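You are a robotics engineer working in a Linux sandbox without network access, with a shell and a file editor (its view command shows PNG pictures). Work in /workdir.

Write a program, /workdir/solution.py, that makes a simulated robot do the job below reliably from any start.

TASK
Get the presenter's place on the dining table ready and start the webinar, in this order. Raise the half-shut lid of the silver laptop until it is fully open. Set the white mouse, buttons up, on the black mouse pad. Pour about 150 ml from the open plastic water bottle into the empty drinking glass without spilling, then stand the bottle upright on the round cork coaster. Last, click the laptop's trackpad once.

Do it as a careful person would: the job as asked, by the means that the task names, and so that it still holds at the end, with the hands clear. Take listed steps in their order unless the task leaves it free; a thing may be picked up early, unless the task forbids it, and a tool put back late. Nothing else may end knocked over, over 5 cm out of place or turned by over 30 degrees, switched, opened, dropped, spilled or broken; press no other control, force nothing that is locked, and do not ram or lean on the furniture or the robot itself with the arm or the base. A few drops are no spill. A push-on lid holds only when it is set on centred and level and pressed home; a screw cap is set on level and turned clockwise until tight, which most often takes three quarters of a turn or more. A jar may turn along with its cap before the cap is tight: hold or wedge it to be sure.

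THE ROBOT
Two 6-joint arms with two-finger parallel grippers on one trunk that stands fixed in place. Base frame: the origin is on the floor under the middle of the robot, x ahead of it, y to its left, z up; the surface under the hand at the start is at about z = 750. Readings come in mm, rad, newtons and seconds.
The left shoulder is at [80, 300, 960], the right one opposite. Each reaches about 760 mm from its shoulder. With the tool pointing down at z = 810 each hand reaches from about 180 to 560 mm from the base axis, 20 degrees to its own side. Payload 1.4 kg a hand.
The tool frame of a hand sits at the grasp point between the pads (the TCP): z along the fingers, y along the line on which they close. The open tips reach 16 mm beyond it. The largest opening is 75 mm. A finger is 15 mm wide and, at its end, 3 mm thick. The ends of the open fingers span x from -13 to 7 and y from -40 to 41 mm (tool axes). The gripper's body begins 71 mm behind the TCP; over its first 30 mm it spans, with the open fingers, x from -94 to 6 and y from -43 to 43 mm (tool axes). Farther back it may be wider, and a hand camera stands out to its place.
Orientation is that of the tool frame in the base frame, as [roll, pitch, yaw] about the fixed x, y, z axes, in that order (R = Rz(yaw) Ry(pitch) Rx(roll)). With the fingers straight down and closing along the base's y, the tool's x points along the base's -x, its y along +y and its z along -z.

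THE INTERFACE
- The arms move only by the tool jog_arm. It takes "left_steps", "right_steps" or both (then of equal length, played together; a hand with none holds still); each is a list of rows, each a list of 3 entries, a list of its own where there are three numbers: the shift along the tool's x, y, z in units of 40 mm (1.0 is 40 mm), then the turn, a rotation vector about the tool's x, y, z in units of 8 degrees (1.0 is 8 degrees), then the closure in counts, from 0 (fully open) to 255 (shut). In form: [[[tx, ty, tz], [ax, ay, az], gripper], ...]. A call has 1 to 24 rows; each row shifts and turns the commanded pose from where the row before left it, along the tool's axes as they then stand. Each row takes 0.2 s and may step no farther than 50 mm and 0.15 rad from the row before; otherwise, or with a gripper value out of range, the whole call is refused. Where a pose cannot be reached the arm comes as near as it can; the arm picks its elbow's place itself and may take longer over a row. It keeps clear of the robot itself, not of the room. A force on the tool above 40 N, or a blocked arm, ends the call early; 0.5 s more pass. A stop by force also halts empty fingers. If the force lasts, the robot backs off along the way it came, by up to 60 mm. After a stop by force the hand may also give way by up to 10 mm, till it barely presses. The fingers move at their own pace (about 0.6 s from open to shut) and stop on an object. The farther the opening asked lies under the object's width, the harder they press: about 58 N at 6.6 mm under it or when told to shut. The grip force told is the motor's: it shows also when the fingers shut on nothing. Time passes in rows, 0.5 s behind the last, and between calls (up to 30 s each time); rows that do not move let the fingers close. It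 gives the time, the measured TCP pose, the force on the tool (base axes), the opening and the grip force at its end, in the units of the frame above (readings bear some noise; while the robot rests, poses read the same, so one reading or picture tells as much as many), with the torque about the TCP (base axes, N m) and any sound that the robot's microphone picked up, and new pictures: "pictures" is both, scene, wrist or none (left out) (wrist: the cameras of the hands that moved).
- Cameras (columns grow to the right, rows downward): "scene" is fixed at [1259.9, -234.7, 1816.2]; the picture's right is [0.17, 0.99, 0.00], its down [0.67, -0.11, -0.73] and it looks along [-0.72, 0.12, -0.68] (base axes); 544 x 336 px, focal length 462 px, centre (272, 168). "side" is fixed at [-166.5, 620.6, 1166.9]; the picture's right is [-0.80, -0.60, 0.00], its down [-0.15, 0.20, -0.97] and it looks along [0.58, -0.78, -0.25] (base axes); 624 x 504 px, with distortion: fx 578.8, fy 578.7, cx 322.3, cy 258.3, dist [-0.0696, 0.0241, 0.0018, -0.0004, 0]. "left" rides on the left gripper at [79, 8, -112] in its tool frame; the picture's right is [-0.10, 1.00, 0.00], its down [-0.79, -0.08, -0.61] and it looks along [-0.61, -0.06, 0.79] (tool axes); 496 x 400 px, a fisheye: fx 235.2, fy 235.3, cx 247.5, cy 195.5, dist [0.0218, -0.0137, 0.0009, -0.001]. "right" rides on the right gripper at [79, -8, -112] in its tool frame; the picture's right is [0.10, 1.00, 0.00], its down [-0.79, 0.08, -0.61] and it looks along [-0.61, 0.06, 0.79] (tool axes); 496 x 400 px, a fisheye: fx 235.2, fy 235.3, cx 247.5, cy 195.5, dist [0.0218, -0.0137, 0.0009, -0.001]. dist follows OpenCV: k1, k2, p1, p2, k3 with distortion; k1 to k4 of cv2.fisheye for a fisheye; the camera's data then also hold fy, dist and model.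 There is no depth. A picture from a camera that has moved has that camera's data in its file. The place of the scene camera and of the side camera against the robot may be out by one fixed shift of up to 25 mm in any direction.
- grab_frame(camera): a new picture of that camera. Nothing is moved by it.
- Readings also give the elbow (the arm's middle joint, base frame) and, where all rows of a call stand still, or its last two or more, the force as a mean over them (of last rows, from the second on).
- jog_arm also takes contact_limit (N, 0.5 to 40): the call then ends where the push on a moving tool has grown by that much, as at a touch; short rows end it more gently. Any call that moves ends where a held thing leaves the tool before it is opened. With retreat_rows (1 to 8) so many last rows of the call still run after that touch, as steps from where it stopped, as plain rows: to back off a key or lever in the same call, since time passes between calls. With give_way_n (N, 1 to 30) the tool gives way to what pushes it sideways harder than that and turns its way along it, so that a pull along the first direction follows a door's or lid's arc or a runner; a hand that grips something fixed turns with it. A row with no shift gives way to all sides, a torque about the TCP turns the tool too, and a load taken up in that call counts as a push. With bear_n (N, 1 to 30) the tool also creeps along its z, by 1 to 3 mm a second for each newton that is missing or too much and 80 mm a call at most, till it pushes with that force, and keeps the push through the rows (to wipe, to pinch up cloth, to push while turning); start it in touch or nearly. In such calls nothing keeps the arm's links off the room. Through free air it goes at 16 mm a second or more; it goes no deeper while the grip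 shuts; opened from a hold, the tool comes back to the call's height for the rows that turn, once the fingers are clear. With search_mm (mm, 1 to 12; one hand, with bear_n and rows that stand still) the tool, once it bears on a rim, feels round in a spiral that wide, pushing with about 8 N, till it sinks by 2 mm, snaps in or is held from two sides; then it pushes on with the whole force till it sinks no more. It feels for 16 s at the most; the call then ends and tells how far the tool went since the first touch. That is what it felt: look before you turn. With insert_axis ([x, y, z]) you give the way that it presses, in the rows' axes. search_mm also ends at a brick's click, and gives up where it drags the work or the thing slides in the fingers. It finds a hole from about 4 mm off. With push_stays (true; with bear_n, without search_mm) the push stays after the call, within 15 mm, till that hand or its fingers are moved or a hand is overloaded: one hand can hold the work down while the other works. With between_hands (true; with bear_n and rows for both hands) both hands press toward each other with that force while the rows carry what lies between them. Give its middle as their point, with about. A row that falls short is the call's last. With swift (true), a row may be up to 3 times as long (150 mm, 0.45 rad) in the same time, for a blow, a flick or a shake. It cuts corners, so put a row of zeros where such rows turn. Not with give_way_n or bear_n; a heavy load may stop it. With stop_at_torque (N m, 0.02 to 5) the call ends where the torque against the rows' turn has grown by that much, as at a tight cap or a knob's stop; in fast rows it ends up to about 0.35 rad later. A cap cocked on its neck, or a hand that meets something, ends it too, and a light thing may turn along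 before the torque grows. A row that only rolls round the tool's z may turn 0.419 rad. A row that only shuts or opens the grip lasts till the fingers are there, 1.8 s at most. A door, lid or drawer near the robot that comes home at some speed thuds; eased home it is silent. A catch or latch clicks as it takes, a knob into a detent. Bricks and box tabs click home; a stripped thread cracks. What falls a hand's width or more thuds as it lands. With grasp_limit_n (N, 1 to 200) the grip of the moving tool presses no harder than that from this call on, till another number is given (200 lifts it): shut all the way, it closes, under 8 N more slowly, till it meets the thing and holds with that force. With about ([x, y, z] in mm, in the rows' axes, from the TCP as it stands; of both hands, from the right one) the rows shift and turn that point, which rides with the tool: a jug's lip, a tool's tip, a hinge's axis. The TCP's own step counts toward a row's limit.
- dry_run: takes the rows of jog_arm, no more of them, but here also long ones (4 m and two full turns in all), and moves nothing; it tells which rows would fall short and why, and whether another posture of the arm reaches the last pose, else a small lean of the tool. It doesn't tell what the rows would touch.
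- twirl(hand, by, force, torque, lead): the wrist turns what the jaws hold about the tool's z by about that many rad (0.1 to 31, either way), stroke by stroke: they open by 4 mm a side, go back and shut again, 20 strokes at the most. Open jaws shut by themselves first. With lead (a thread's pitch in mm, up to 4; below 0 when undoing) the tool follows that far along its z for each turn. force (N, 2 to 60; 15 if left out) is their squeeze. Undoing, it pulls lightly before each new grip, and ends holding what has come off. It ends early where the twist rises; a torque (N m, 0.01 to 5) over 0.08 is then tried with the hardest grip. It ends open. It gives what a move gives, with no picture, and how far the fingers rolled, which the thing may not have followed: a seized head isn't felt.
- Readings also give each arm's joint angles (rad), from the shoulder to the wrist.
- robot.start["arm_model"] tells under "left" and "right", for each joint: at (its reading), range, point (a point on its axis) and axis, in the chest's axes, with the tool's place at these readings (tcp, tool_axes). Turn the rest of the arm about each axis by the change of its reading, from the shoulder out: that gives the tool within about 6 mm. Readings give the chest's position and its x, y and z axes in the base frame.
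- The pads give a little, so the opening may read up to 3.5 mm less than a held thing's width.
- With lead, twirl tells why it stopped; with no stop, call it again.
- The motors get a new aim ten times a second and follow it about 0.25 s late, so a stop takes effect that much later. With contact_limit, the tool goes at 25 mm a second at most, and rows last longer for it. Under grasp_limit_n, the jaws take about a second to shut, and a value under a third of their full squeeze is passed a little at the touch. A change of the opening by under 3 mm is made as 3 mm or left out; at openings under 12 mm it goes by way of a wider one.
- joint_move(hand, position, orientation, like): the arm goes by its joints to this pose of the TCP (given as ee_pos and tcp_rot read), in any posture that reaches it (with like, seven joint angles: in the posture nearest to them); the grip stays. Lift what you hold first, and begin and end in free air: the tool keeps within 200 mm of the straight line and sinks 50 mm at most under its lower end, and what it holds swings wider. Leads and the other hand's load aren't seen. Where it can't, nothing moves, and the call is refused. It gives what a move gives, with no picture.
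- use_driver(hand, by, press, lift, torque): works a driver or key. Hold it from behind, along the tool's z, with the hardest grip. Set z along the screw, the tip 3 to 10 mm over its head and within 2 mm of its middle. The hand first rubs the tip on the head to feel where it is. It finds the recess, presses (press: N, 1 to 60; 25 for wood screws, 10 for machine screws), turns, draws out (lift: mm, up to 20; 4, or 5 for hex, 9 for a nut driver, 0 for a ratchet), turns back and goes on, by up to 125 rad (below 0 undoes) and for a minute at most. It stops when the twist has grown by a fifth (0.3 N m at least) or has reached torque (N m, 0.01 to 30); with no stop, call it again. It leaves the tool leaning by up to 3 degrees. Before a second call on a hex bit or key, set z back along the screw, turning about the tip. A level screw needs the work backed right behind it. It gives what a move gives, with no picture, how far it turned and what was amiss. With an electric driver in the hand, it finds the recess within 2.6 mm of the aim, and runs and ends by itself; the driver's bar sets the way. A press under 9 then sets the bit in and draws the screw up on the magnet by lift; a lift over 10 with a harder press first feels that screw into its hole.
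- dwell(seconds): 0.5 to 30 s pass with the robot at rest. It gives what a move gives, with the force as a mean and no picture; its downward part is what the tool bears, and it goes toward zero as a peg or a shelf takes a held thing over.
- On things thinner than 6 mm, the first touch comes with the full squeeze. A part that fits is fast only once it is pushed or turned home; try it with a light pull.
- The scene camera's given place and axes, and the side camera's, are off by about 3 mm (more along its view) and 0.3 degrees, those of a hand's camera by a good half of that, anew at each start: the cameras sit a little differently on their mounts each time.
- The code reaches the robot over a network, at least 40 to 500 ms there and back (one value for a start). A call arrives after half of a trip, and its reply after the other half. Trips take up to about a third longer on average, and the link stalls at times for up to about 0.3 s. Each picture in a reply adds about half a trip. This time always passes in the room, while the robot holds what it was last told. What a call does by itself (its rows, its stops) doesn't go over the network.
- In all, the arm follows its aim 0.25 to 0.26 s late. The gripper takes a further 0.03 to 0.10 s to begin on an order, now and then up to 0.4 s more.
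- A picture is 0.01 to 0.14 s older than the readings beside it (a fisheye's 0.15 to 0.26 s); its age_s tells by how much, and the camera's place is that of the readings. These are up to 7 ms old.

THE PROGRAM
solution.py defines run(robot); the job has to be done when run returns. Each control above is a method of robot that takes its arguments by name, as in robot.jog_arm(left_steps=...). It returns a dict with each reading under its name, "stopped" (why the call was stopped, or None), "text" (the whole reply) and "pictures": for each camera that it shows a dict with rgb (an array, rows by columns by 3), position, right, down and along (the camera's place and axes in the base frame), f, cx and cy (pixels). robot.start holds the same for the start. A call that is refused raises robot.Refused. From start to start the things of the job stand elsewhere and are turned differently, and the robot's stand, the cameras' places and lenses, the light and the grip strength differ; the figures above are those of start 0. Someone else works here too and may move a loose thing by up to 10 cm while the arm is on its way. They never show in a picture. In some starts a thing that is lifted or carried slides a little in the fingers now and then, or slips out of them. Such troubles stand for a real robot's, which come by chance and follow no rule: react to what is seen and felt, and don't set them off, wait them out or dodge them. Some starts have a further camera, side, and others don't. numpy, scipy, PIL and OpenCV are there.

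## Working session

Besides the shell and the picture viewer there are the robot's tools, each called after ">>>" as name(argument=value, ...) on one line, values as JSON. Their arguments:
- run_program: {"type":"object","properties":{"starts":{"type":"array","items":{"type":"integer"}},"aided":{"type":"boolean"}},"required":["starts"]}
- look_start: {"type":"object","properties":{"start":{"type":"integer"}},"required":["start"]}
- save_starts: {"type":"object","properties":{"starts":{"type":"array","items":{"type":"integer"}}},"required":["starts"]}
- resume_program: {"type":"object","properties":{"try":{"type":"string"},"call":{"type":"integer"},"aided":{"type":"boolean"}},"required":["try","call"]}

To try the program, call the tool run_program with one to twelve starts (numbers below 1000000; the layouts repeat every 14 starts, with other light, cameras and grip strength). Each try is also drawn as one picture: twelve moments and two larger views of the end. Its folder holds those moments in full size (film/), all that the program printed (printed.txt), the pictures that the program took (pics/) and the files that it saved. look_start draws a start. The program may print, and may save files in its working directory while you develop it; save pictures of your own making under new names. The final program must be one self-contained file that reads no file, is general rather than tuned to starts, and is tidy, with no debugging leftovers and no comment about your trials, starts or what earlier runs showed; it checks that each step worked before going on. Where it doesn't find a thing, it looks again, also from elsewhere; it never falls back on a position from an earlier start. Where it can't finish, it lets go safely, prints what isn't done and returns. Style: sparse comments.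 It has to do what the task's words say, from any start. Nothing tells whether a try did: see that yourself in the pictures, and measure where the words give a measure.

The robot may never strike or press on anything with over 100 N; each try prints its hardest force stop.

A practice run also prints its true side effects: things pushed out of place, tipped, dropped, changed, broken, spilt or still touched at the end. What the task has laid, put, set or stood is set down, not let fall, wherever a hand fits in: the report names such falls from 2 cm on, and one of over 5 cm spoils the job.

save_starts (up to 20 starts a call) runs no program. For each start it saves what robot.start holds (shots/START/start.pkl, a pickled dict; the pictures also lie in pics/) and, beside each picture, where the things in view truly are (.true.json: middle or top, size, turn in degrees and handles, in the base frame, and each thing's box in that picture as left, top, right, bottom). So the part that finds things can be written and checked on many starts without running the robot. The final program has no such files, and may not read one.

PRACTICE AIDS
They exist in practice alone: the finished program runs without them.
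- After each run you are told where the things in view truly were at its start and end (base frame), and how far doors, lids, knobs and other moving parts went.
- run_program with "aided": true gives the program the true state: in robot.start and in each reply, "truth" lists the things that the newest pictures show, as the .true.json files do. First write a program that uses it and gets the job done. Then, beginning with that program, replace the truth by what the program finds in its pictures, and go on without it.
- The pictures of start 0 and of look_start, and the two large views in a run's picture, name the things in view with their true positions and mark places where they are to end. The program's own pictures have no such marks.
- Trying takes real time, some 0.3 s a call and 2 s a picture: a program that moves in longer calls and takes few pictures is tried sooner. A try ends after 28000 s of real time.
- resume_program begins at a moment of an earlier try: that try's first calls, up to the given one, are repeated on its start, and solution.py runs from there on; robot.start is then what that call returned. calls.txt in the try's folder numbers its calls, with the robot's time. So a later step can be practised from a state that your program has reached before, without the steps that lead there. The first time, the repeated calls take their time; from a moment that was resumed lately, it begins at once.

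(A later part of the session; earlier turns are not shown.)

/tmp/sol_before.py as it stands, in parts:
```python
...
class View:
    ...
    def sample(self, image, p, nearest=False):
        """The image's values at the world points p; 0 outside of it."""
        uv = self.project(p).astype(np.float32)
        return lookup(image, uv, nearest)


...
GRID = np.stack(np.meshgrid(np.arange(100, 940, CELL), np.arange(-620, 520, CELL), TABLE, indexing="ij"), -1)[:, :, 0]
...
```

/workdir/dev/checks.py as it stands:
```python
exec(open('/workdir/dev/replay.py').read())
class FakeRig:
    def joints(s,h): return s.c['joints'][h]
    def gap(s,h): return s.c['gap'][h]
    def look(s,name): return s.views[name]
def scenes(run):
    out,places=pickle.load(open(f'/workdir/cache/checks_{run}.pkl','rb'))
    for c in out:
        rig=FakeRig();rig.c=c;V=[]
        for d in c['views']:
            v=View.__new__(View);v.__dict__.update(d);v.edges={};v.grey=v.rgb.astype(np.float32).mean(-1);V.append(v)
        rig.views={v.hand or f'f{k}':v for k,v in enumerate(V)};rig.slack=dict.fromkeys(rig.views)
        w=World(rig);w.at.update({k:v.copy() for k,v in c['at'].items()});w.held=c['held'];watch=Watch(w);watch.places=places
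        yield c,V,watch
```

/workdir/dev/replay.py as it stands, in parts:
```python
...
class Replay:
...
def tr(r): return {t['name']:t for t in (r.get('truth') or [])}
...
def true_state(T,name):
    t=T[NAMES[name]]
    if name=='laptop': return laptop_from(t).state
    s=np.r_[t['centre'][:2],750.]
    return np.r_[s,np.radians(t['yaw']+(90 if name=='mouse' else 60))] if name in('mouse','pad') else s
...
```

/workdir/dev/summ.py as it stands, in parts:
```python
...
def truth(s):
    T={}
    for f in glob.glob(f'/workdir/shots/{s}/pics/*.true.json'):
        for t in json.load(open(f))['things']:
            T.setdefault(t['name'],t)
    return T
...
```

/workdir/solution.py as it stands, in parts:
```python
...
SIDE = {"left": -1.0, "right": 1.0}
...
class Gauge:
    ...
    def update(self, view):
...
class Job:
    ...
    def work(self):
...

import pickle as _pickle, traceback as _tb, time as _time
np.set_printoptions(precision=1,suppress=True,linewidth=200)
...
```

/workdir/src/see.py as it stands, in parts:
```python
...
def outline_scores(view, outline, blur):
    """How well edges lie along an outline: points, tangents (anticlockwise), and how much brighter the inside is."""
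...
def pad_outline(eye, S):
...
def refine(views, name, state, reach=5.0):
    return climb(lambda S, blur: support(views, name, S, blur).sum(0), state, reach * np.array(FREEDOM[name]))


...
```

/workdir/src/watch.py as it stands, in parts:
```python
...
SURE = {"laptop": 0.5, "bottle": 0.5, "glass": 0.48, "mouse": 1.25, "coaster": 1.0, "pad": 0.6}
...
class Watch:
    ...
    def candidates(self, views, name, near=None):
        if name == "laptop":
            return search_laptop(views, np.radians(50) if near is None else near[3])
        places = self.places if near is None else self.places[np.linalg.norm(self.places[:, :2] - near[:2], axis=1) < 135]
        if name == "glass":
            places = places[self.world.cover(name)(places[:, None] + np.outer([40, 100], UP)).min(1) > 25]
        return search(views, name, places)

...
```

```bash
cd /workdir; export OMP_NUM_THREADS=1 OPENBLAS_NUM_THREADS=1; cat src/calib.py | sed -n 1,176p | head -180; cat dev/b3.py | head -50
```

```text
CELL, PATCH = 2.0, 18
GRID = np.stack(np.meshgrid(np.arange(100, 940, CELL), np.arange(-620, 520, CELL), TABLE, indexing="ij"), -1)[:, :, 0]
JOINT_SLACK = np.radians([0.15, 0.08, 0.1, 0.2, 0.25, 0.3])


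class ArmError:
    """How far an arm lies from its readings: joint offsets, joint give, shift at home, camera shift and turn."""

    USUAL = np.r_[np.zeros(6), np.radians([0, 0.08, 0.1, 0.7, 0.5, 0.5]), np.zeros(9)]
    SPREAD = np.r_[np.radians([1.2, 1.2, 1.8, 3, 2, 4, 0.01, 0.05, 0.08, 0.4, 0.5, 0.5]), 2, 2, 2, 1.3, 1.3, 1.3, np.radians([0.25] * 3)]

    def __init__(self, hand, home, x):
        self.hand, self.home, self.x = hand, home, x

    def bend(self, q, load):
        return self.x[:6] + self.x[6:12] * gravity_torque(self.hand, q, load)

    def shift(self):
        return self.x[12:15] + fk(self.hand, self.home)[0] - fk(self.hand, self.home + self.x[:6])[0]

    def pose(self, q, load, slack=0.0):
        p, R = fk(self.hand, q + self.bend(q, load) + slack)
        return p + self.shift(), R

    def place(self, view):
        """Puts a hand camera where the model has it; gives the change of its pose by the model and by its joints."""
        p0, R0 = fk(self.hand, view.q)
        p, R = view.tool = self.pose(view.q, view.load, view.slack)
        view.pos = p + R @ (R0.T @ (view.told[0] - p0) + self.x[15:18])
        view.R = R @ expm(self.x[18:]) @ R0.T @ view.told[1]
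        axes, points = joint_axes(self.hand, view.q)
        by_joint = np.vstack([np.cross(axes, view.pos - points).T, axes.T])
        by_model = np.hstack([by_joint, by_joint * gravity_torque(self.hand, view.q, view.load), np.zeros((6, 9))])
        axes, points = joint_axes(self.hand, self.home)
        by_model[:3, :6] -= np.cross(axes, fk(self.hand, self.home)[0] - points).T
        by_model[:3, 12:15], by_model[:3, 15:18], by_model[3:, 18:] = np.eye(3), R, R
        return by_model, by_joint


def table_texture(view):
    """The table's grain seen from above, where it shows, and how coarsely (mm a pixel)."""
    d = GRID - view.pos
    coarse = (d ** 2).sum(-1) / np.abs(d[..., 2]) / view.f[0]
    uv = view.project(GRID)
    grey = lookup(cv2.GaussianBlur(view.grey, (0, 0), 0.7), uv)
    seen = (lookup(view.free, uv, True) > 0) & (coarse < 5)
    if seen.sum() < 500:
        return grey * 0, grey * 0, coarse
    dark = (view.grey < 1.9 * np.percentile(grey[seen], 35) + 5) & (view.free > 0)
    ok = (seen & (lookup(cv2.erode(dark.astype(np.uint8), np.ones((5, 5), np.uint8)), uv, True) > 0)).astype(np.float32)
    log = np.log(grey + 8) * ok
    fine, broad = (cv2.GaussianBlur(log, (0, 0), s) / (cv2.GaussianBlur(ok, (0, 0), s) + 1e-3) for s in (1, 7))
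    band = (fine - broad) * ok
    return np.clip(band / (1.5 * np.median(np.abs(band[seen])) + 1e-3), -2, 2).astype(np.float32), ok, coarse


def patch_shift(reference, image, i, j, reach):
    i0, j0 = max(i - PATCH - reach, 0), max(j - PATCH - reach, 0)
    score = cv2.matchTemplate(image[i0:i + PATCH + reach + 1, j0:j + PATCH + reach + 1],
                              reference[i - PATCH:i + PATCH + 1, j - PATCH:j + PATCH + 1], cv2.TM_CCOEFF_NORMED)
    _, best, _, (b, a) = cv2.minMaxLoc(score)
    if best < 0.55 or a in (0, score.shape[0] - 1) or b in (0, score.shape[1] - 1):
        return None
    di, dj = (0.5 * (s[0] - s[2]) / min(s[0] - 2 * s[1] + s[2], -1e-6) for s in (score[a - 1:a + 2, b], score[a, b - 1:b + 2]))
    return CELL * np.array([i0 + a + PATCH + di - i, j0 + b + PATCH + dj - j, 0])


class Calibration:
    """Finds the cameras' true places, and so the arms' errors, from the grain of the table top."""

    def __init__(self, homes):
        self.x = np.tile(ArmError.USUAL, 2)
        self.info = np.diag(np.tile(ArmError.SPREAD, 2) ** -2.0)
        self.arm = {hand: ArmError(hand, homes[hand], self.x[21 * k:21 * k + 21]) for k, hand in enumerate(SIDE)}
        self.grain = self.known = None

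    def place(self, view):
        if view.hand:
            return self.arm[view.hand].place(view)
        view.pos, view.R = view.told[0] + view.slack[:3], expm(view.slack[3:]) @ view.told[1]
        return None, np.eye(6)

    def survey(self, views):
        """Makes the views agree on a map of the grain; that map is the frame of all places from then on."""
        for view in views:
            self.place(view)
        usual = self.x.copy()
        for reach, scales in ((26, (30, 20, 10, 6, 4, 3)), (12, (8, 4, 2)), (5, (3, 2, 2)), (3, (2, 2))):
            self._adjust(views, self._match(views, reach, None), scales, usual, True)
        good = [table_texture(view) for view in views if view.matched >= 8]
        if not good:
            return False
        weight = np.array([ok / np.maximum(coarse, 1.5) for _, ok, coarse in good], np.float32)
        self.grain = (np.array([t[0] for t in good]) * weight).sum(0) / (weight.sum(0) + 0.1)
        self.known = (weight.sum(0) > 0.3).astype(np.float32)
        drift = np.zeros((3, 2, 21))
        drift[0, :, 12] = drift[1, :, 13] = 10
        drift[2, :, 0], drift[2, :, 12] = 0.01, (-3, 3)
        drift = drift.reshape(3, 42)
        self.info = np.linalg.inv(np.linalg.inv(self.info) + drift.T @ drift)
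        self.info = self._adjust(views, self._match(views, 3, self.grain), (2, 2), usual, False)
        return True

    def register(self, view):
        self.place(view)
        before = self.x.copy()
        for reach, scales in ((7, (8, 4, 2)), (3, (2, 2))):
            info = self._adjust([view], self._match([view], reach, self.grain), scales, before, False)
        if view.matched >= 8:
            self.info = info
        else:
            self.x[:], view.slack = before, np.zeros(6)
            self.place(view)

    def _match(self, views, reach, grain):
        textures = [table_texture(view) for view in views]
        box = (2 * PATCH + 1,) * 2
        cover = np.array([cv2.blur(ok if grain is None else ok * self.known, box) for _, ok, _ in textures])
        step = 22 if grain is None else 15
        found = []
        for n, (i, j) in enumerate(itertools.product(*(range(PATCH, size - PATCH, step) for size in GRID.shape[:2]))):
            seeing = np.nonzero(cover[:, i, j] > 0.7)[0]
            if len(seeing) < (2 if grain is None else 1):
                continue
            first = min(seeing, key=lambda k: max(textures[k][2][i, j], 1.5) / cover[k, i, j] ** 3)
            for k in seeing:
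                shift = patch_shift(textures[first][0] if grain is None else grain, textures[k][0], i, j, reach)
                if shift is not None:
                    bearing = (GRID[i, j] + shift - views[k].pos) @ views[k].R
                    found.append(np.r_[n, k, 0.4 + 0.25 * textures[k][2][i, j], GRID[i, j, :2], bearing])
        return np.array(found).reshape(-1, 8)

    def _adjust(self, views, found, scales, prior, loose):
        """Robust least squares on where matched patches land; loose patches have no known place."""
        _, spot = np.unique(found[:, 0], return_inverse=True)
        k, noise, bearing = found[:, 1].astype(int), found[:, 2], found[:, 5:]
        n, m = 42 + 6 * len(views), len(k)
        w = noise ** -2.0
        for scale in scales:
            chain_rule, info, pull = np.zeros((len(views), 6, n)), np.zeros((n, n)), np.zeros(n)
            info[:42, :42], pull[:42] = self.info, self.info @ (self.x - prior)
            for a, view in enumerate(views):
                s = slice(42 + 6 * a, 48 + 6 * a)
                by_model, chain_rule[a, :, s] = self.place(view)
                if view.hand:
                    first = 21 * list(SIDE).index(view.hand)
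                    chain_rule[a, :, first:first + 21] = by_model
                stiff = (JOINT_SLACK if view.hand else np.array([15, 15, 15, 0.004, 0.004, 0.004])) ** -2.0
                info[s, s], pull[s] = np.diag(stiff), stiff * view.slack
                view.matched = 0
            if not m:
                break
            origin = np.array([v.pos for v in views])[k]
            d = np.einsum("nij,nj->ni", np.array([v.R for v in views])[k], bearing)
            ray = d * ((TABLE - origin[:, 2]) / d[:, 2])[:, None]
            hit = (origin + ray)[:, :2]
            for _ in range(3):
                middle = np.stack([np.bincount(spot, w * c) / np.bincount(spot, w) for c in hit.T], -1)
                miss = hit - (middle[spot] if loose else found[:, 3:5])
                size = np.linalg.norm(miss, axis=1) / noise
                w = noise ** -2.0 / (1 + (size / scale) ** 2) ** 2
            slide = np.eye(3)[:2] - d[:, :2, None] * UP / d[:, 2, None, None]
            J = (np.concatenate([slide, np.cross(ray[:, None], slide)], -1) @ chain_rule[k]).reshape(2 * m, n)
            weight = np.repeat(w, 2)
            if loose:
                group = sparse.csr_matrix((weight, ((2 * spot[:, None] + [0, 1]).ravel(), np.arange(2 * m))))
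                J = J - (group @ J / np.repeat(np.bincount(spot, w), 2)[:, None])[(2 * spot[:, None] + [0, 1]).ravel()]
            info += 0.4 * (J.T * weight) @ J
            step = -np.linalg.solve(info, pull + 0.4 * J.T @ (weight * miss.ravel()))
            self.x += step[:42]
            shared = np.bincount(spot, size < 2)[spot] > 1 if loose else True
            for a, view in enumerate(views):
                view.slack = view.slack + step[42 + 6 * a:48 + 6 * a]
                view.matched = int(((k == a) & (size < 2) & shared).sum())
                self.place(view)
        return np.linalg.inv(np.linalg.inv(info)[:42, :42])
exec(open('/workdir/dev/checks.py').read())
import collections
rng=np.random.default_rng(0);stat=collections.Counter()
for run in sys.argv[1:]:
    for c,V,watch in scenes(run):
        for name in watch.at:
            t=true_state(c['T'],name)
            if np.linalg.norm(c['at'][name][:2]-t[:2])>12: watch.at[name]=t
        base={k:v.copy() for k,v in watch.at.items()}
        lid=true_state(c['T'],'laptop')[3]
        try: watch.check(*c['needed']);stat['quiet']+=1
        except Again as e: print(run[-2:],c['call'],c['needed'],'ALARM',e,np.degrees([base['laptop'][3],watch.at['laptop'][3],lid]).round(),flush=True)
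        for name in ('glass',rng.choice(['bottle','mouse','coaster'])):
            if name not in base: continue
            watch.at.clear();watch.at.update({k:v.copy() for k,v in base.items()});watch.lost=set();watch.at['laptop'][3]=lid
            e=base[name].copy();e[:2]+=rng.uniform(40,100)*level_unit(np.array(rng.uniform(0,7)))[:2]
            if any(np.linalg.norm(e[:2]-base[o][:2])<70 for o in('glass','bottle') if o!=name and o in base) or watch.world.cover(name)(e[:3]+[0,0,50])<30 or watch.world.laptop.base()(e[:3])<30: continue
            watch.at[name]=e;keep=dict(SURE)
            sure=SURE[name]*np.sqrt(len(V));s=watch.track(V,name,sure)
            if s.score>max(.65*s.due,.8*sure): o='found' if np.linalg.norm(s.state[:2]-base[name][:2])<10 else 'WRONG'
            elif name in('glass','bottle') and s.score<.65*s.due and s.due>1.5*DUE[name]: o='lost'
            else: o='missed'
            stat[str(name),o]+=1
            if o in('WRONG','missed') and name in('glass','bottle'): print('  ',run[-2:],c['call'],name,o,round(s.score/sure,2),round(s.score/s.due,2),round(s.due/DUE[name],1),(s.state-base[name])[:2].round(),flush=True)
print(sorted(stat.items(),key=str))
```

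View /workdir/runs/026_start104/film.png

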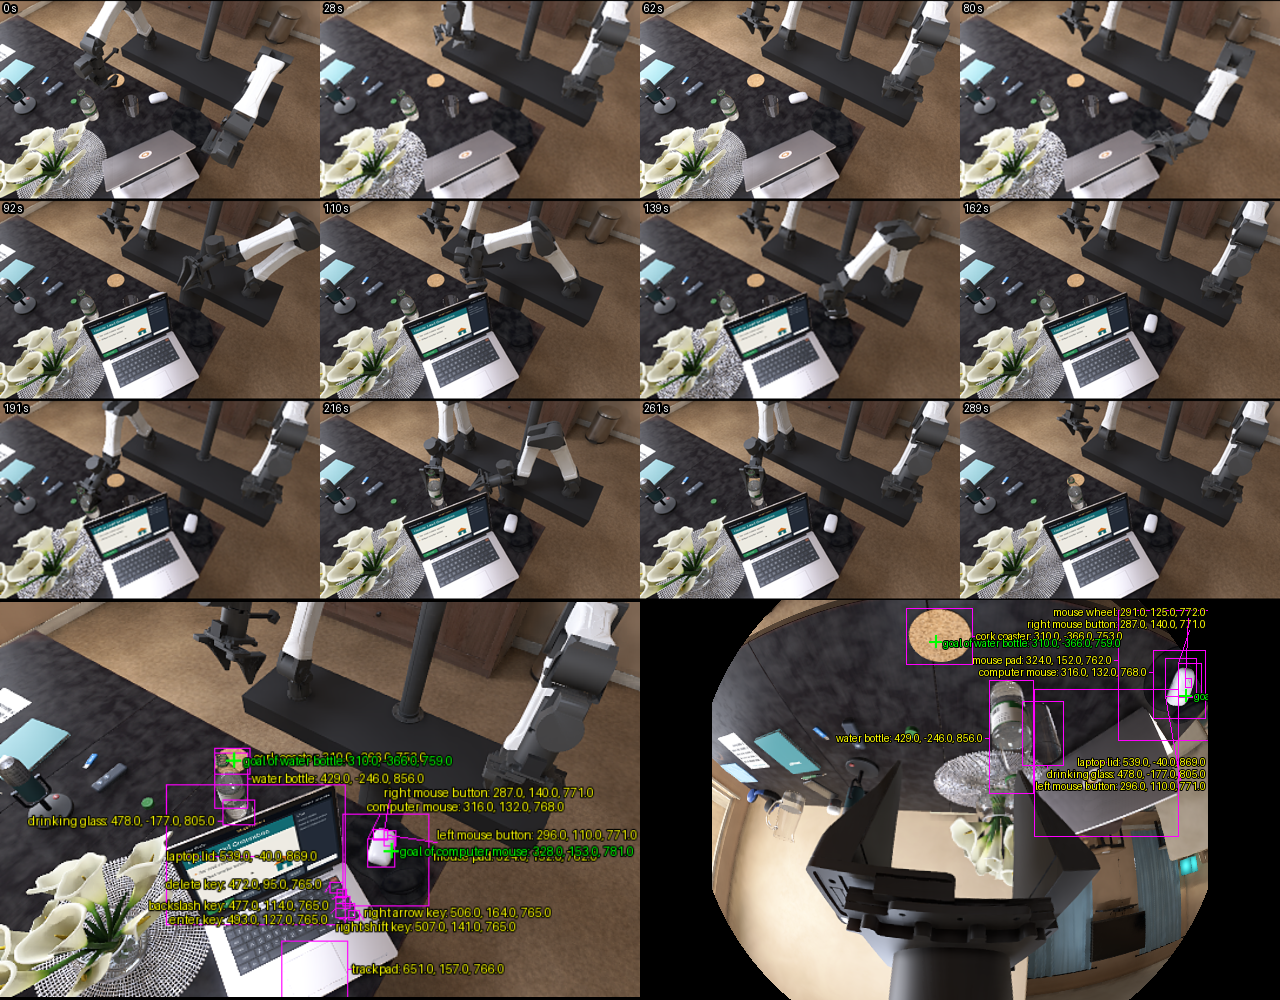

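```bash
cd /workdir; cat dev/mkchecks.py dev/checks.py; ls cache | head -50; du -sh cache runs; df -h . | tail -1
```

```text
import sys
exec(open('/workdir/dev/replay.py').read())
for run in sys.argv[1:]:
    robot=Replay(run);job=Job(robot);out=[];T={}
    look=job.rig.look;recent=[]
    def spy(name):
        v=look(name);recent.append(v);return v
    job.rig.look=spy
    check=job.watch.check
    def spy2(*needed):
        at={k:v.copy() for k,v in job.at.items()};recent.clear()
        try: return check(*needed)
        finally:
            for n,k,r in robot.log: T.update(tr(r))
            out.append(dict(call=len(robot.log)-1,needed=needed,at=at,T=dict(T),views=[dict(v.__dict__,grey=None,edges={}) for v in recent],held=dict(job.world.held),
                            joints={h:job.rig.joints(h) for h in SIDE},gap={h:job.rig.gap(h) for h in SIDE}))
    job.watch.check=spy2
    try: job.work()
    except BaseException as e: print(run,'ended',repr(e)[:80])
    pickle.dump((out,job.watch.places),open(f'/workdir/cache/checks_{run}.pkl','wb'));print(run,len(out),len(robot.log),len(robot.old),flush=True)
exec(open('/workdir/dev/replay.py').read())
class FakeRig:
    def joints(s,h): return s.c['joints'][h]
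    def gap(s,h): return s.c['gap'][h]
    def look(s,name): return s.views[name]
def scenes(run):
    out,places=pickle.load(open(f'/workdir/cache/checks_{run}.pkl','rb'))
    for c in out:
        rig=FakeRig();rig.c=c;V=[]
        for d in c['views']:
            v=View.__new__(View);v.__dict__.update(d);v.edges={};v.grey=v.rgb.astype(np.float32).mean(-1);V.append(v)
        rig.views={v.hand or f'f{k}':v for k,v in enumerate(V)};rig.slack=dict.fromkeys(rig.views)
        w=World(rig);w.at.update({k:v.copy() for k,v in c['at'].items()});w.held=c['held'];watch=Watch(w);watch.places=places
        yield c,V,watch
007_start4.pkl
008_start14.pkl
008_start15.pkl
008_start16.pkl
008_start17.pkl
008_start19.pkl
008_start20.pkl
008_start21.pkl
009_start18.pkl
009_start22.pkl
009_start23.pkl
009_start24.pkl
009_start25.pkl
009_start26.pkl
009_start27.pkl
010_start0.pkl
010_start9.pkl
checks_020_start43.pkl
checks_020_start44.pkl
checks_020_start46.pkl
checks_020_start48.pkl
checks_020_start49.pkl
checks_020_start51.pkl
checks_020_start54.pkl
checks_020_start55.pkl
fit0.pkl
padmean.npy
pour_013_start28.pkl
pour_013_start31.pkl
pour_013_start38.pkl
pour_020_start43.pkl
pour_020_start44.pkl
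pour_020_start46.pkl
pour_020_start48.pkl
pour_020_start49.pkl
pour_020_start51.pkl
pour_020_start54.pkl
pour_020_start55.pkl
pour_025_start43.pkl
pour_025_start44.pkl
pour_025_start46.pkl
pour_025_start56.pkl
pour_025_start59.pkl
pour_025_start61.pkl
pour_025_start64.pkl
pour_025_start66.pkl
pour_026_start100.pkl
pour_026_start101.pkl
pour_026_start102.pkl
pour_026_start103.pkl
1.7G	cache
5.5G	runs
/dev/vda        252G  8.6G   73G  11% /
```

```bash
cd /workdir; export OMP_NUM_THREADS=1 OPENBLAS_NUM_THREADS=1; cat > dev/mkchecks.py <<'E'
# replays runs through their own solution.py and caches the pictures of every check / find
import sys
exec(open('/workdir/dev/replay.py').read())
for run in sys.argv[1:]:
    G={};exec(open(f'/workdir/runs/{run}/solution.py').read().split('import pickle as _pickle')[0],G)
    robot=Replay(run);job=G['Job'](robot);out=[];finds=[];T={}
    look=job.rig.look;recent=[]
    def spy(name):
        v=look(name);recent.append(v);return v
    job.rig.look=spy
    def record(views,at,**k):
        for n,_,r in robot.log: T.update(tr(r))
        return dict(call=len(robot.log)-1,at=at,T=dict(T),views=[dict(v.__dict__,grey=None,edges={}) for v in views],held=dict(job.world.held),
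                    joints={h:job.rig.joints(h) for h in SIDE},gap={h:job.rig.gap(h) for h in SIDE},**k)
    check,find=job.watch.check,job.watch.find
    def spy2(*needed):
        at={k:v.copy() for k,v in job.at.items()};recent.clear()
        try: return check(*needed)
        finally: out.append(record(recent,at,needed=needed))
    def spy3(views,name,*a,**k):
        if not finds or finds[-1]['call']!=len(robot.log)-1: finds.append(record(views,{k:v.copy() for k,v in job.at.items()},name=name))
        return find(views,name,*a,**k)
    job.watch.check=spy2;job.watch.find=spy3
    try: job.work()
    except BaseException as e: print(run,'ended',repr(e)[:80])
    pickle.dump((out,job.watch.places),open(f'/workdir/cache/checks_{run}.pkl','wb'));pickle.dump((finds,job.watch.places),open(f'/workdir/cache/finds_{run}.pkl','wb'));print(run,len(out),len(finds),len(robot.log),len(robot.old),flush=True)
E
sed -i "s/^def scenes(run):/def scenes(run,kind='checks'):/; s#cache/checks_{run}#cache/{kind}_{run}#" dev/checks.py
(python3 dev/mkchecks.py 026_start{100,104,101,102,103,105,106,107,108} > /tmp/o1 2>&1 & python3 dev/mkchecks.py 026_start109 025_start{43,44,46,56,59,61,64,66} > /tmp/o2 2>&1; wait); cat /tmp/o1 /tmp/o2
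```

```text
026_start100 ended Trouble('neither hand has room for the next move')
026_start100 6 1 75 77
Trying anew to pour the water: the glass is out of sight
026_start104 ended Trouble('there is no room to pour with the glass in view')
026_start104 19 4 186 203
026_start101 30 1 322 325
026_start102 26 1 295 298
026_start103 25 1 299 302
Trying anew to stand the bottle on the coaster: the bottle is not over its place
026_start105 28 1 318 321
026_start106 24 1 246 249
026_start107 25 1 297 300
026_start108 26 1 309 312
026_start109 24 1 285 288
025_start43 27 1 299 302
025_start44 28 1 307 310
025_start46 27 1 295 298
025_start56 25 1 295 298
Trying anew to pour the water: the pad has moved
Trying anew to pour the water: the pad has moved
Trying anew to pour the water: the pad has moved
Trying anew to stand the bottle on the coaster: the pad has moved
Trying anew to click the trackpad: the pad has moved
Trying anew to click the trackpad: the pad has moved
Trying anew to click the trackpad: the pad has moved
Trying anew to click the trackpad: the pad has moved
Trying anew to click the trackpad: the pad has moved
Trying anew to click the trackpad: the pad has moved
Trying anew to click the trackpad: the pad has moved
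Trying anew to click the trackpad: the pad has moved
025_start59 51 1 459 462
025_start61 26 1 300 303
025_start64 25 1 294 297
025_start66 24 1 284 287
```

```bash
cd /workdir; export OMP_NUM_THREADS=1 OPENBLAS_NUM_THREADS=1; cat > dev/f1.py <<'E'
# survey: candidates' scores per thing (per view and relative to SURE)
exec(open('/workdir/dev/checks.py').read())
for run in sys.argv[2:]:
    c,V,watch=next(scenes(run,'finds'));T=truth(int(run.split('start')[1])%14);o=[]
    for name in sys.argv[1].split(','):
        t=true_state(T,name);F=watch.candidates(V,name);k=SURE[name]*np.sqrt(len(V))
        good=[s for st,s in F if np.linalg.norm(st[:2]-t[:2])<15];bad=[(s,st) for st,s in F if np.linalg.norm(st[:2]-t[:2])>=25]
        tr_=refine(V,name,t)[1]
        o.append(f'{name[:3]} {max(good+[0])/k:.2f}({tr_/k:.2f})/'+(f'{bad[0][0]/k:.2f}' if bad else '-')+(str(bad[0][1][:2].round()) if bad and bad[0][0]>0.6*tr_ else ''))
        if name in SURE and good: watch.at[name]=F[0][0]
    print(run,len(V),' '.join(o),flush=True)
E
R=$(ls cache | grep finds_ | sed 's/finds_//;s/.pkl//'); set -- $R; (python3 dev/f1.py laptop,bottle,glass,mouse,coaster,pad ${@:1:9} > /tmp/o1 2>&1 & python3 dev/f1.py laptop,bottle,glass,mouse,coaster,pad ${@:10} > /tmp/o2 2>&1; wait); cat /tmp/o1 /tmp/o2
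```

```text
025_start43 16 lap 3.49(3.49)/1.84 bot 2.68(2.68)/1.09 gla 2.39(2.40)/0.83 mou 4.86(4.86)/2.92[ 749. -231.] coa 5.53(5.53)/2.13 pad 2.65(2.67)/1.61[601. 100.]
025_start44 16 lap 2.93(2.93)/1.59 bot 3.90(3.90)/0.85 gla 1.83(1.83)/0.68 mou 3.55(3.55)/1.75 coa 4.99(4.99)/1.54 pad 2.08(2.08)/1.90[ 915. -411.]
025_start46 16 lap 3.08(3.08)/1.72 bot 3.23(3.23)/1.14 gla 2.52(2.52)/0.80 mou 4.30(4.30)/2.01 coa 4.55(4.54)/1.89 pad 2.66(2.66)/1.54
025_start56 16 lap 2.92(2.92)/1.76[664. 186.] bot 3.01(3.01)/0.97 gla 2.24(2.24)/0.72 mou 3.87(3.86)/2.25 coa 4.55(4.56)/1.68 pad 2.45(2.45)/1.72[ 541. -143.]
025_start59 16 lap 3.35(3.35)/1.79 bot 3.87(3.87)/1.02 gla 2.24(2.24)/0.75 mou 3.72(3.72)/1.85 coa 5.10(5.10)/1.69 pad 2.44(2.44)/1.42
025_start61 16 lap 2.96(2.96)/1.76 bot 3.49(3.49)/1.22 gla 2.94(2.94)/0.75 mou 4.31(4.31)/1.68 coa 4.64(4.64)/1.77 pad 2.79(2.79)/1.35
025_start64 16 lap 3.35(3.35)/1.73 bot 2.67(2.67)/1.00 gla 2.41(2.41)/0.61 mou 3.69(3.69)/1.71 coa 5.10(5.10)/1.66 pad 2.41(2.41)/1.94[515. -63.]
025_start66 16 lap 3.08(3.08)/1.77 bot 3.78(3.77)/1.14 gla 2.71(2.71)/0.91 mou 4.65(4.65)/2.34 coa 6.28(6.28)/1.48 pad 2.52(2.50)/1.58[447.  30.]
026_start100 16 lap 2.93(2.93)/1.54 bot 3.74(3.74)/0.80 gla 1.72(1.71)/0.73 mou 3.05(3.05)/1.73 coa 4.81(4.81)/1.67 pad 1.97(1.98)/2.04[ 911. -412.]
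026_start101 16 lap 3.31(3.31)/1.89 bot 3.45(3.45)/1.09 gla 2.55(2.55)/0.78 mou 3.84(3.84)/1.89 coa 4.93(4.93)/1.64 pad 2.51(2.51)/1.39
026_start102 16 lap 3.25(3.25)/1.84 bot 3.16(3.16)/1.04 gla 2.26(2.26)/0.72 mou 4.51(4.51)/1.68 coa 4.48(4.48)/1.82 pad 2.57(2.56)/1.49
026_start103 16 lap 3.00(3.00)/1.66 bot 3.00(3.00)/1.19 gla 2.72(2.72)/0.77 mou 4.46(4.46)/2.00 coa 4.57(4.57)/1.77 pad 2.75(2.75)/1.47
026_start104 16 lap 3.31(3.31)/1.90 bot 3.06(3.06)/1.09 gla 2.81(2.80)/0.75 mou 4.08(4.08)/1.82 coa 4.20(4.20)/1.63 pad 2.28(2.28)/1.81[ 547. -150.]
026_start105 16 lap 2.78(2.78)/1.64 bot 2.61(2.61)/1.12 gla 2.47(2.47)/0.94 mou 4.80(4.80)/1.94 coa 5.87(5.87)/2.13 pad 2.66(2.66)/1.79[587. -52.]
026_start106 16 lap 3.04(3.04)/1.76 bot 2.82(2.82)/1.12 gla 2.53(2.52)/0.77 mou 3.79(3.79)/1.79 coa 5.32(5.32)/1.66 pad 2.28(2.28)/1.95[518. -62.]
026_start107 16 lap 3.09(3.09)/1.89[766. 240.] bot 2.78(2.78)/0.94 gla 2.36(2.36)/0.73 mou 4.72(4.72)/2.65 coa 6.13(6.13)/2.51 pad 2.70(2.70)/1.75[447. 225.]
026_start108 16 lap 2.97(2.96)/1.73 bot 3.38(3.38)/1.02 gla 2.50(2.50)/0.88 mou 4.74(4.74)/2.08 coa 6.28(6.28)/1.68 pad 2.26(2.26)/1.71[445.  31.]
026_start109 16 lap 3.50(3.50)/1.82 bot 2.99(2.99)/1.09 gla 2.79(2.79)/0.69 mou 4.45(4.45)/2.22 coa 4.83(4.83)/1.77 pad 2.50(2.51)/1.79[521. -97.]
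```

```bash
cd /workdir; export OMP_NUM_THREADS=1 OPENBLAS_NUM_THREADS=1; cat > dev/f2.py <<'E'
exec(open('/workdir/dev/checks.py').read())
ims=[]
for run in sys.argv[1:]:
    c,V,watch=next(scenes(run,'finds'));T=truth(int(run.split('start')[1])%14);o=[]
    t=true_state(T,'pad');F=watch.candidates(V,'pad')
    for st,s in [refine(V,'pad',t)]+[f for f in F if np.linalg.norm(f[0][:2]-t[:2])>25][:3]:
        per=np.array([outline_scores(v,pad_outline(v.pos,st[None]),0.7)[0] for v in V]);pts=pad_outline(None,st[None])[0][0]
        seen=np.array([v.sample(v.free,pts,True)>0 for v in V]);m=per.sum(0)/np.maximum(seen.sum(0),1)
        inner=st[:3]+(pts[:48]-st[:3])*np.array([.3,.55,.8])[:,None,None];outer=st[:3]+(pts[:48]-st[:3])*1.2
        g=lambda P:np.nanmedian([np.where(v.sample(v.free,P,True)>0,np.log(v.sample(v.grey,P)+5)-np.log(5+np.percentile(v.sample(v.grey,GRID[::6,::6])[v.sample(v.free,GRID[::6,::6],True)>0],25)),np.nan) for v in V],0)
        gi,go=g(inner),g(outer)
        o.append(f'{s/2.4:.2f} q25 {np.percentile(m,25):.2f} q50 {np.median(m):.2f} in {np.nanmedian(gi):.2f} out {np.nanmean(go):.2f}')
    print(run[-3:],' | '.join(o),flush=True)
E
R=$(ls cache | grep finds_ | sed 's/finds_//;s/.pkl//'); set -- $R; (python3 -W ignore dev/f2.py ${@:1:9} > /tmp/o1 2>&1 & python3 -W ignore dev/f2.py ${@:10} > /tmp/o2 2>&1; wait); cat /tmp/o1 /tmp/o2
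```

```text
t43 2.67 q25 0.17 q50 0.44 in -0.46 out -0.10 | 1.61 q25 0.01 q50 0.15 in -0.08 out 0.37 | 1.59 q25 0.00 q50 0.13 in -0.10 out 0.57 | 1.35 q25 0.01 q50 0.10 in -0.09 out 0.64
t44 2.08 q25 0.20 q50 0.50 in -0.40 out 0.01 | 1.90 q25 -0.01 q50 0.20 in 0.24 out 0.66 | 1.76 q25 0.02 q50 0.15 in 0.22 out 0.60 | 1.46 q25 -0.01 q50 0.15 in 0.09 out 0.31
t46 2.66 q25 0.19 q50 0.64 in -0.40 out -0.04 | 1.54 q25 0.01 q50 0.13 in -0.03 out 0.51 | 1.47 q25 -0.02 q50 0.10 in -0.05 out 0.52 | 1.47 q25 0.01 q50 0.09 in -0.03 out 0.62
t56 2.45 q25 0.20 q50 0.46 in -0.44 out 0.03 | 1.72 q25 -0.01 q50 0.08 in -0.03 out 0.58 | 1.52 q25 0.02 q50 0.11 in -0.04 out 0.47 | 1.47 q25 -0.03 q50 0.07 in -0.05 out 0.54
t59 2.44 q25 0.29 q50 0.41 in -0.45 out 0.06 | 1.42 q25 0.03 q50 0.17 in -0.47 out 0.04 | 1.17 q25 0.01 q50 0.07 in -0.07 out 0.42
t61 2.79 q25 0.16 q50 0.57 in -0.41 out 0.05 | 1.35 q25 -0.01 q50 0.05 in -0.01 out 0.63 | 1.25 q25 -0.01 q50 0.08 in -0.03 out 0.35 | 1.25 q25 0.00 q50 0.11 in -0.00 out 0.46
t64 2.41 q25 0.26 q50 0.45 in -0.46 out 0.02 | 1.94 q25 0.02 q50 0.16 in -0.07 out 0.52 | 1.82 q25 0.04 q50 0.12 in -0.05 out 0.63 | 1.48 q25 -0.01 q50 0.06 in -0.05 out 0.47
t66 2.50 q25 0.19 q50 0.53 in -0.46 out 0.00 | 1.58 q25 0.02 q50 0.12 in -0.06 out 0.55 | 1.18 q25 -0.01 q50 0.07 in -0.06 out 0.60
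100 1.98 q25 0.22 q50 0.48 in -0.43 out -0.04 | 2.04 q25 0.01 q50 0.20 in 0.25 out 0.65 | 1.80 q25 0.04 q50 0.15 in 0.24 out 0.60 | 1.52 q25 0.04 q50 0.15 in 0.10 out 0.32
101 2.51 q25 0.22 q50 0.50 in -0.41 out 0.02 | 1.39 q25 0.00 q50 0.11 in 0.08 out 0.44 | 1.29 q25 -0.02 q50 0.08 in 0.01 out 0.42 | 1.14 q25 -0.01 q50 0.07 in -0.05 out 0.39
102 2.56 q25 0.21 q50 0.47 in -0.47 out 0.02 | 1.49 q25 0.03 q50 0.10 in -0.04 out 0.55 | 1.43 q25 -0.02 q50 0.09 in -0.06 out 0.63 | 1.35 q25 -0.00 q50 0.07 in -0.04 out 0.46
103 2.75 q25 0.20 q50 0.49 in -0.40 out -0.04 | 1.47 q25 -0.02 q50 0.07 in -0.02 out 0.59 | 1.36 q25 -0.01 q50 0.09 in -0.03 out 0.32
104 2.28 q25 0.19 q50 0.49 in -0.43 out -0.00 | 1.81 q25 -0.00 q50 0.08 in -0.02 out 0.57 | 1.64 q25 -0.03 q50 0.07 in -0.05 out 0.53 | 1.37 q25 -0.00 q50 0.09 in -0.04 out 0.67
105 2.66 q25 0.24 q50 0.48 in -0.47 out 0.01 | 1.79 q25 0.01 q50 0.13 in -0.03 out 0.51 | 1.62 q25 -0.00 q50 0.08 in -0.08 out 0.65 | 1.45 q25 -0.03 q50 0.05 in -0.06 out 0.53
106 2.28 q25 0.21 q50 0.38 in -0.47 out -0.02 | 1.95 q25 0.06 q50 0.15 in -0.06 out 0.54 | 1.82 q25 0.03 q50 0.15 in -0.05 out 0.64 | 1.38 q25 -0.02 q50 0.05 in -0.06 out 0.76
107 2.70 q25 0.27 q50 0.47 in -0.38 out -0.07 | 1.75 q25 0.07 q50 0.25 in -0.40 out 0.13 | 1.55 q25 -0.00 q50 0.11 in -0.02 out 0.48 | 1.39 q25 -0.00 q50 0.05 in -0.03 out 0.61
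108 2.26 q25 0.19 q50 0.46 in -0.40 out 0.03 | 1.71 q25 0.03 q50 0.12 in -0.05 out 0.54 | 1.24 q25 -0.01 q50 0.08 in -0.05 out 0.55
109 2.51 q25 0.25 q50 0.50 in -0.44 out 0.06 | 1.79 q25 -0.02 q50 0.11 in -0.08 out 0.55 | 1.28 q25 -0.02 q50 0.05 in -0.07 out 0.58 | 1.24 q25 -0.00 q50 0.08 in -0.05 out 0.51
```

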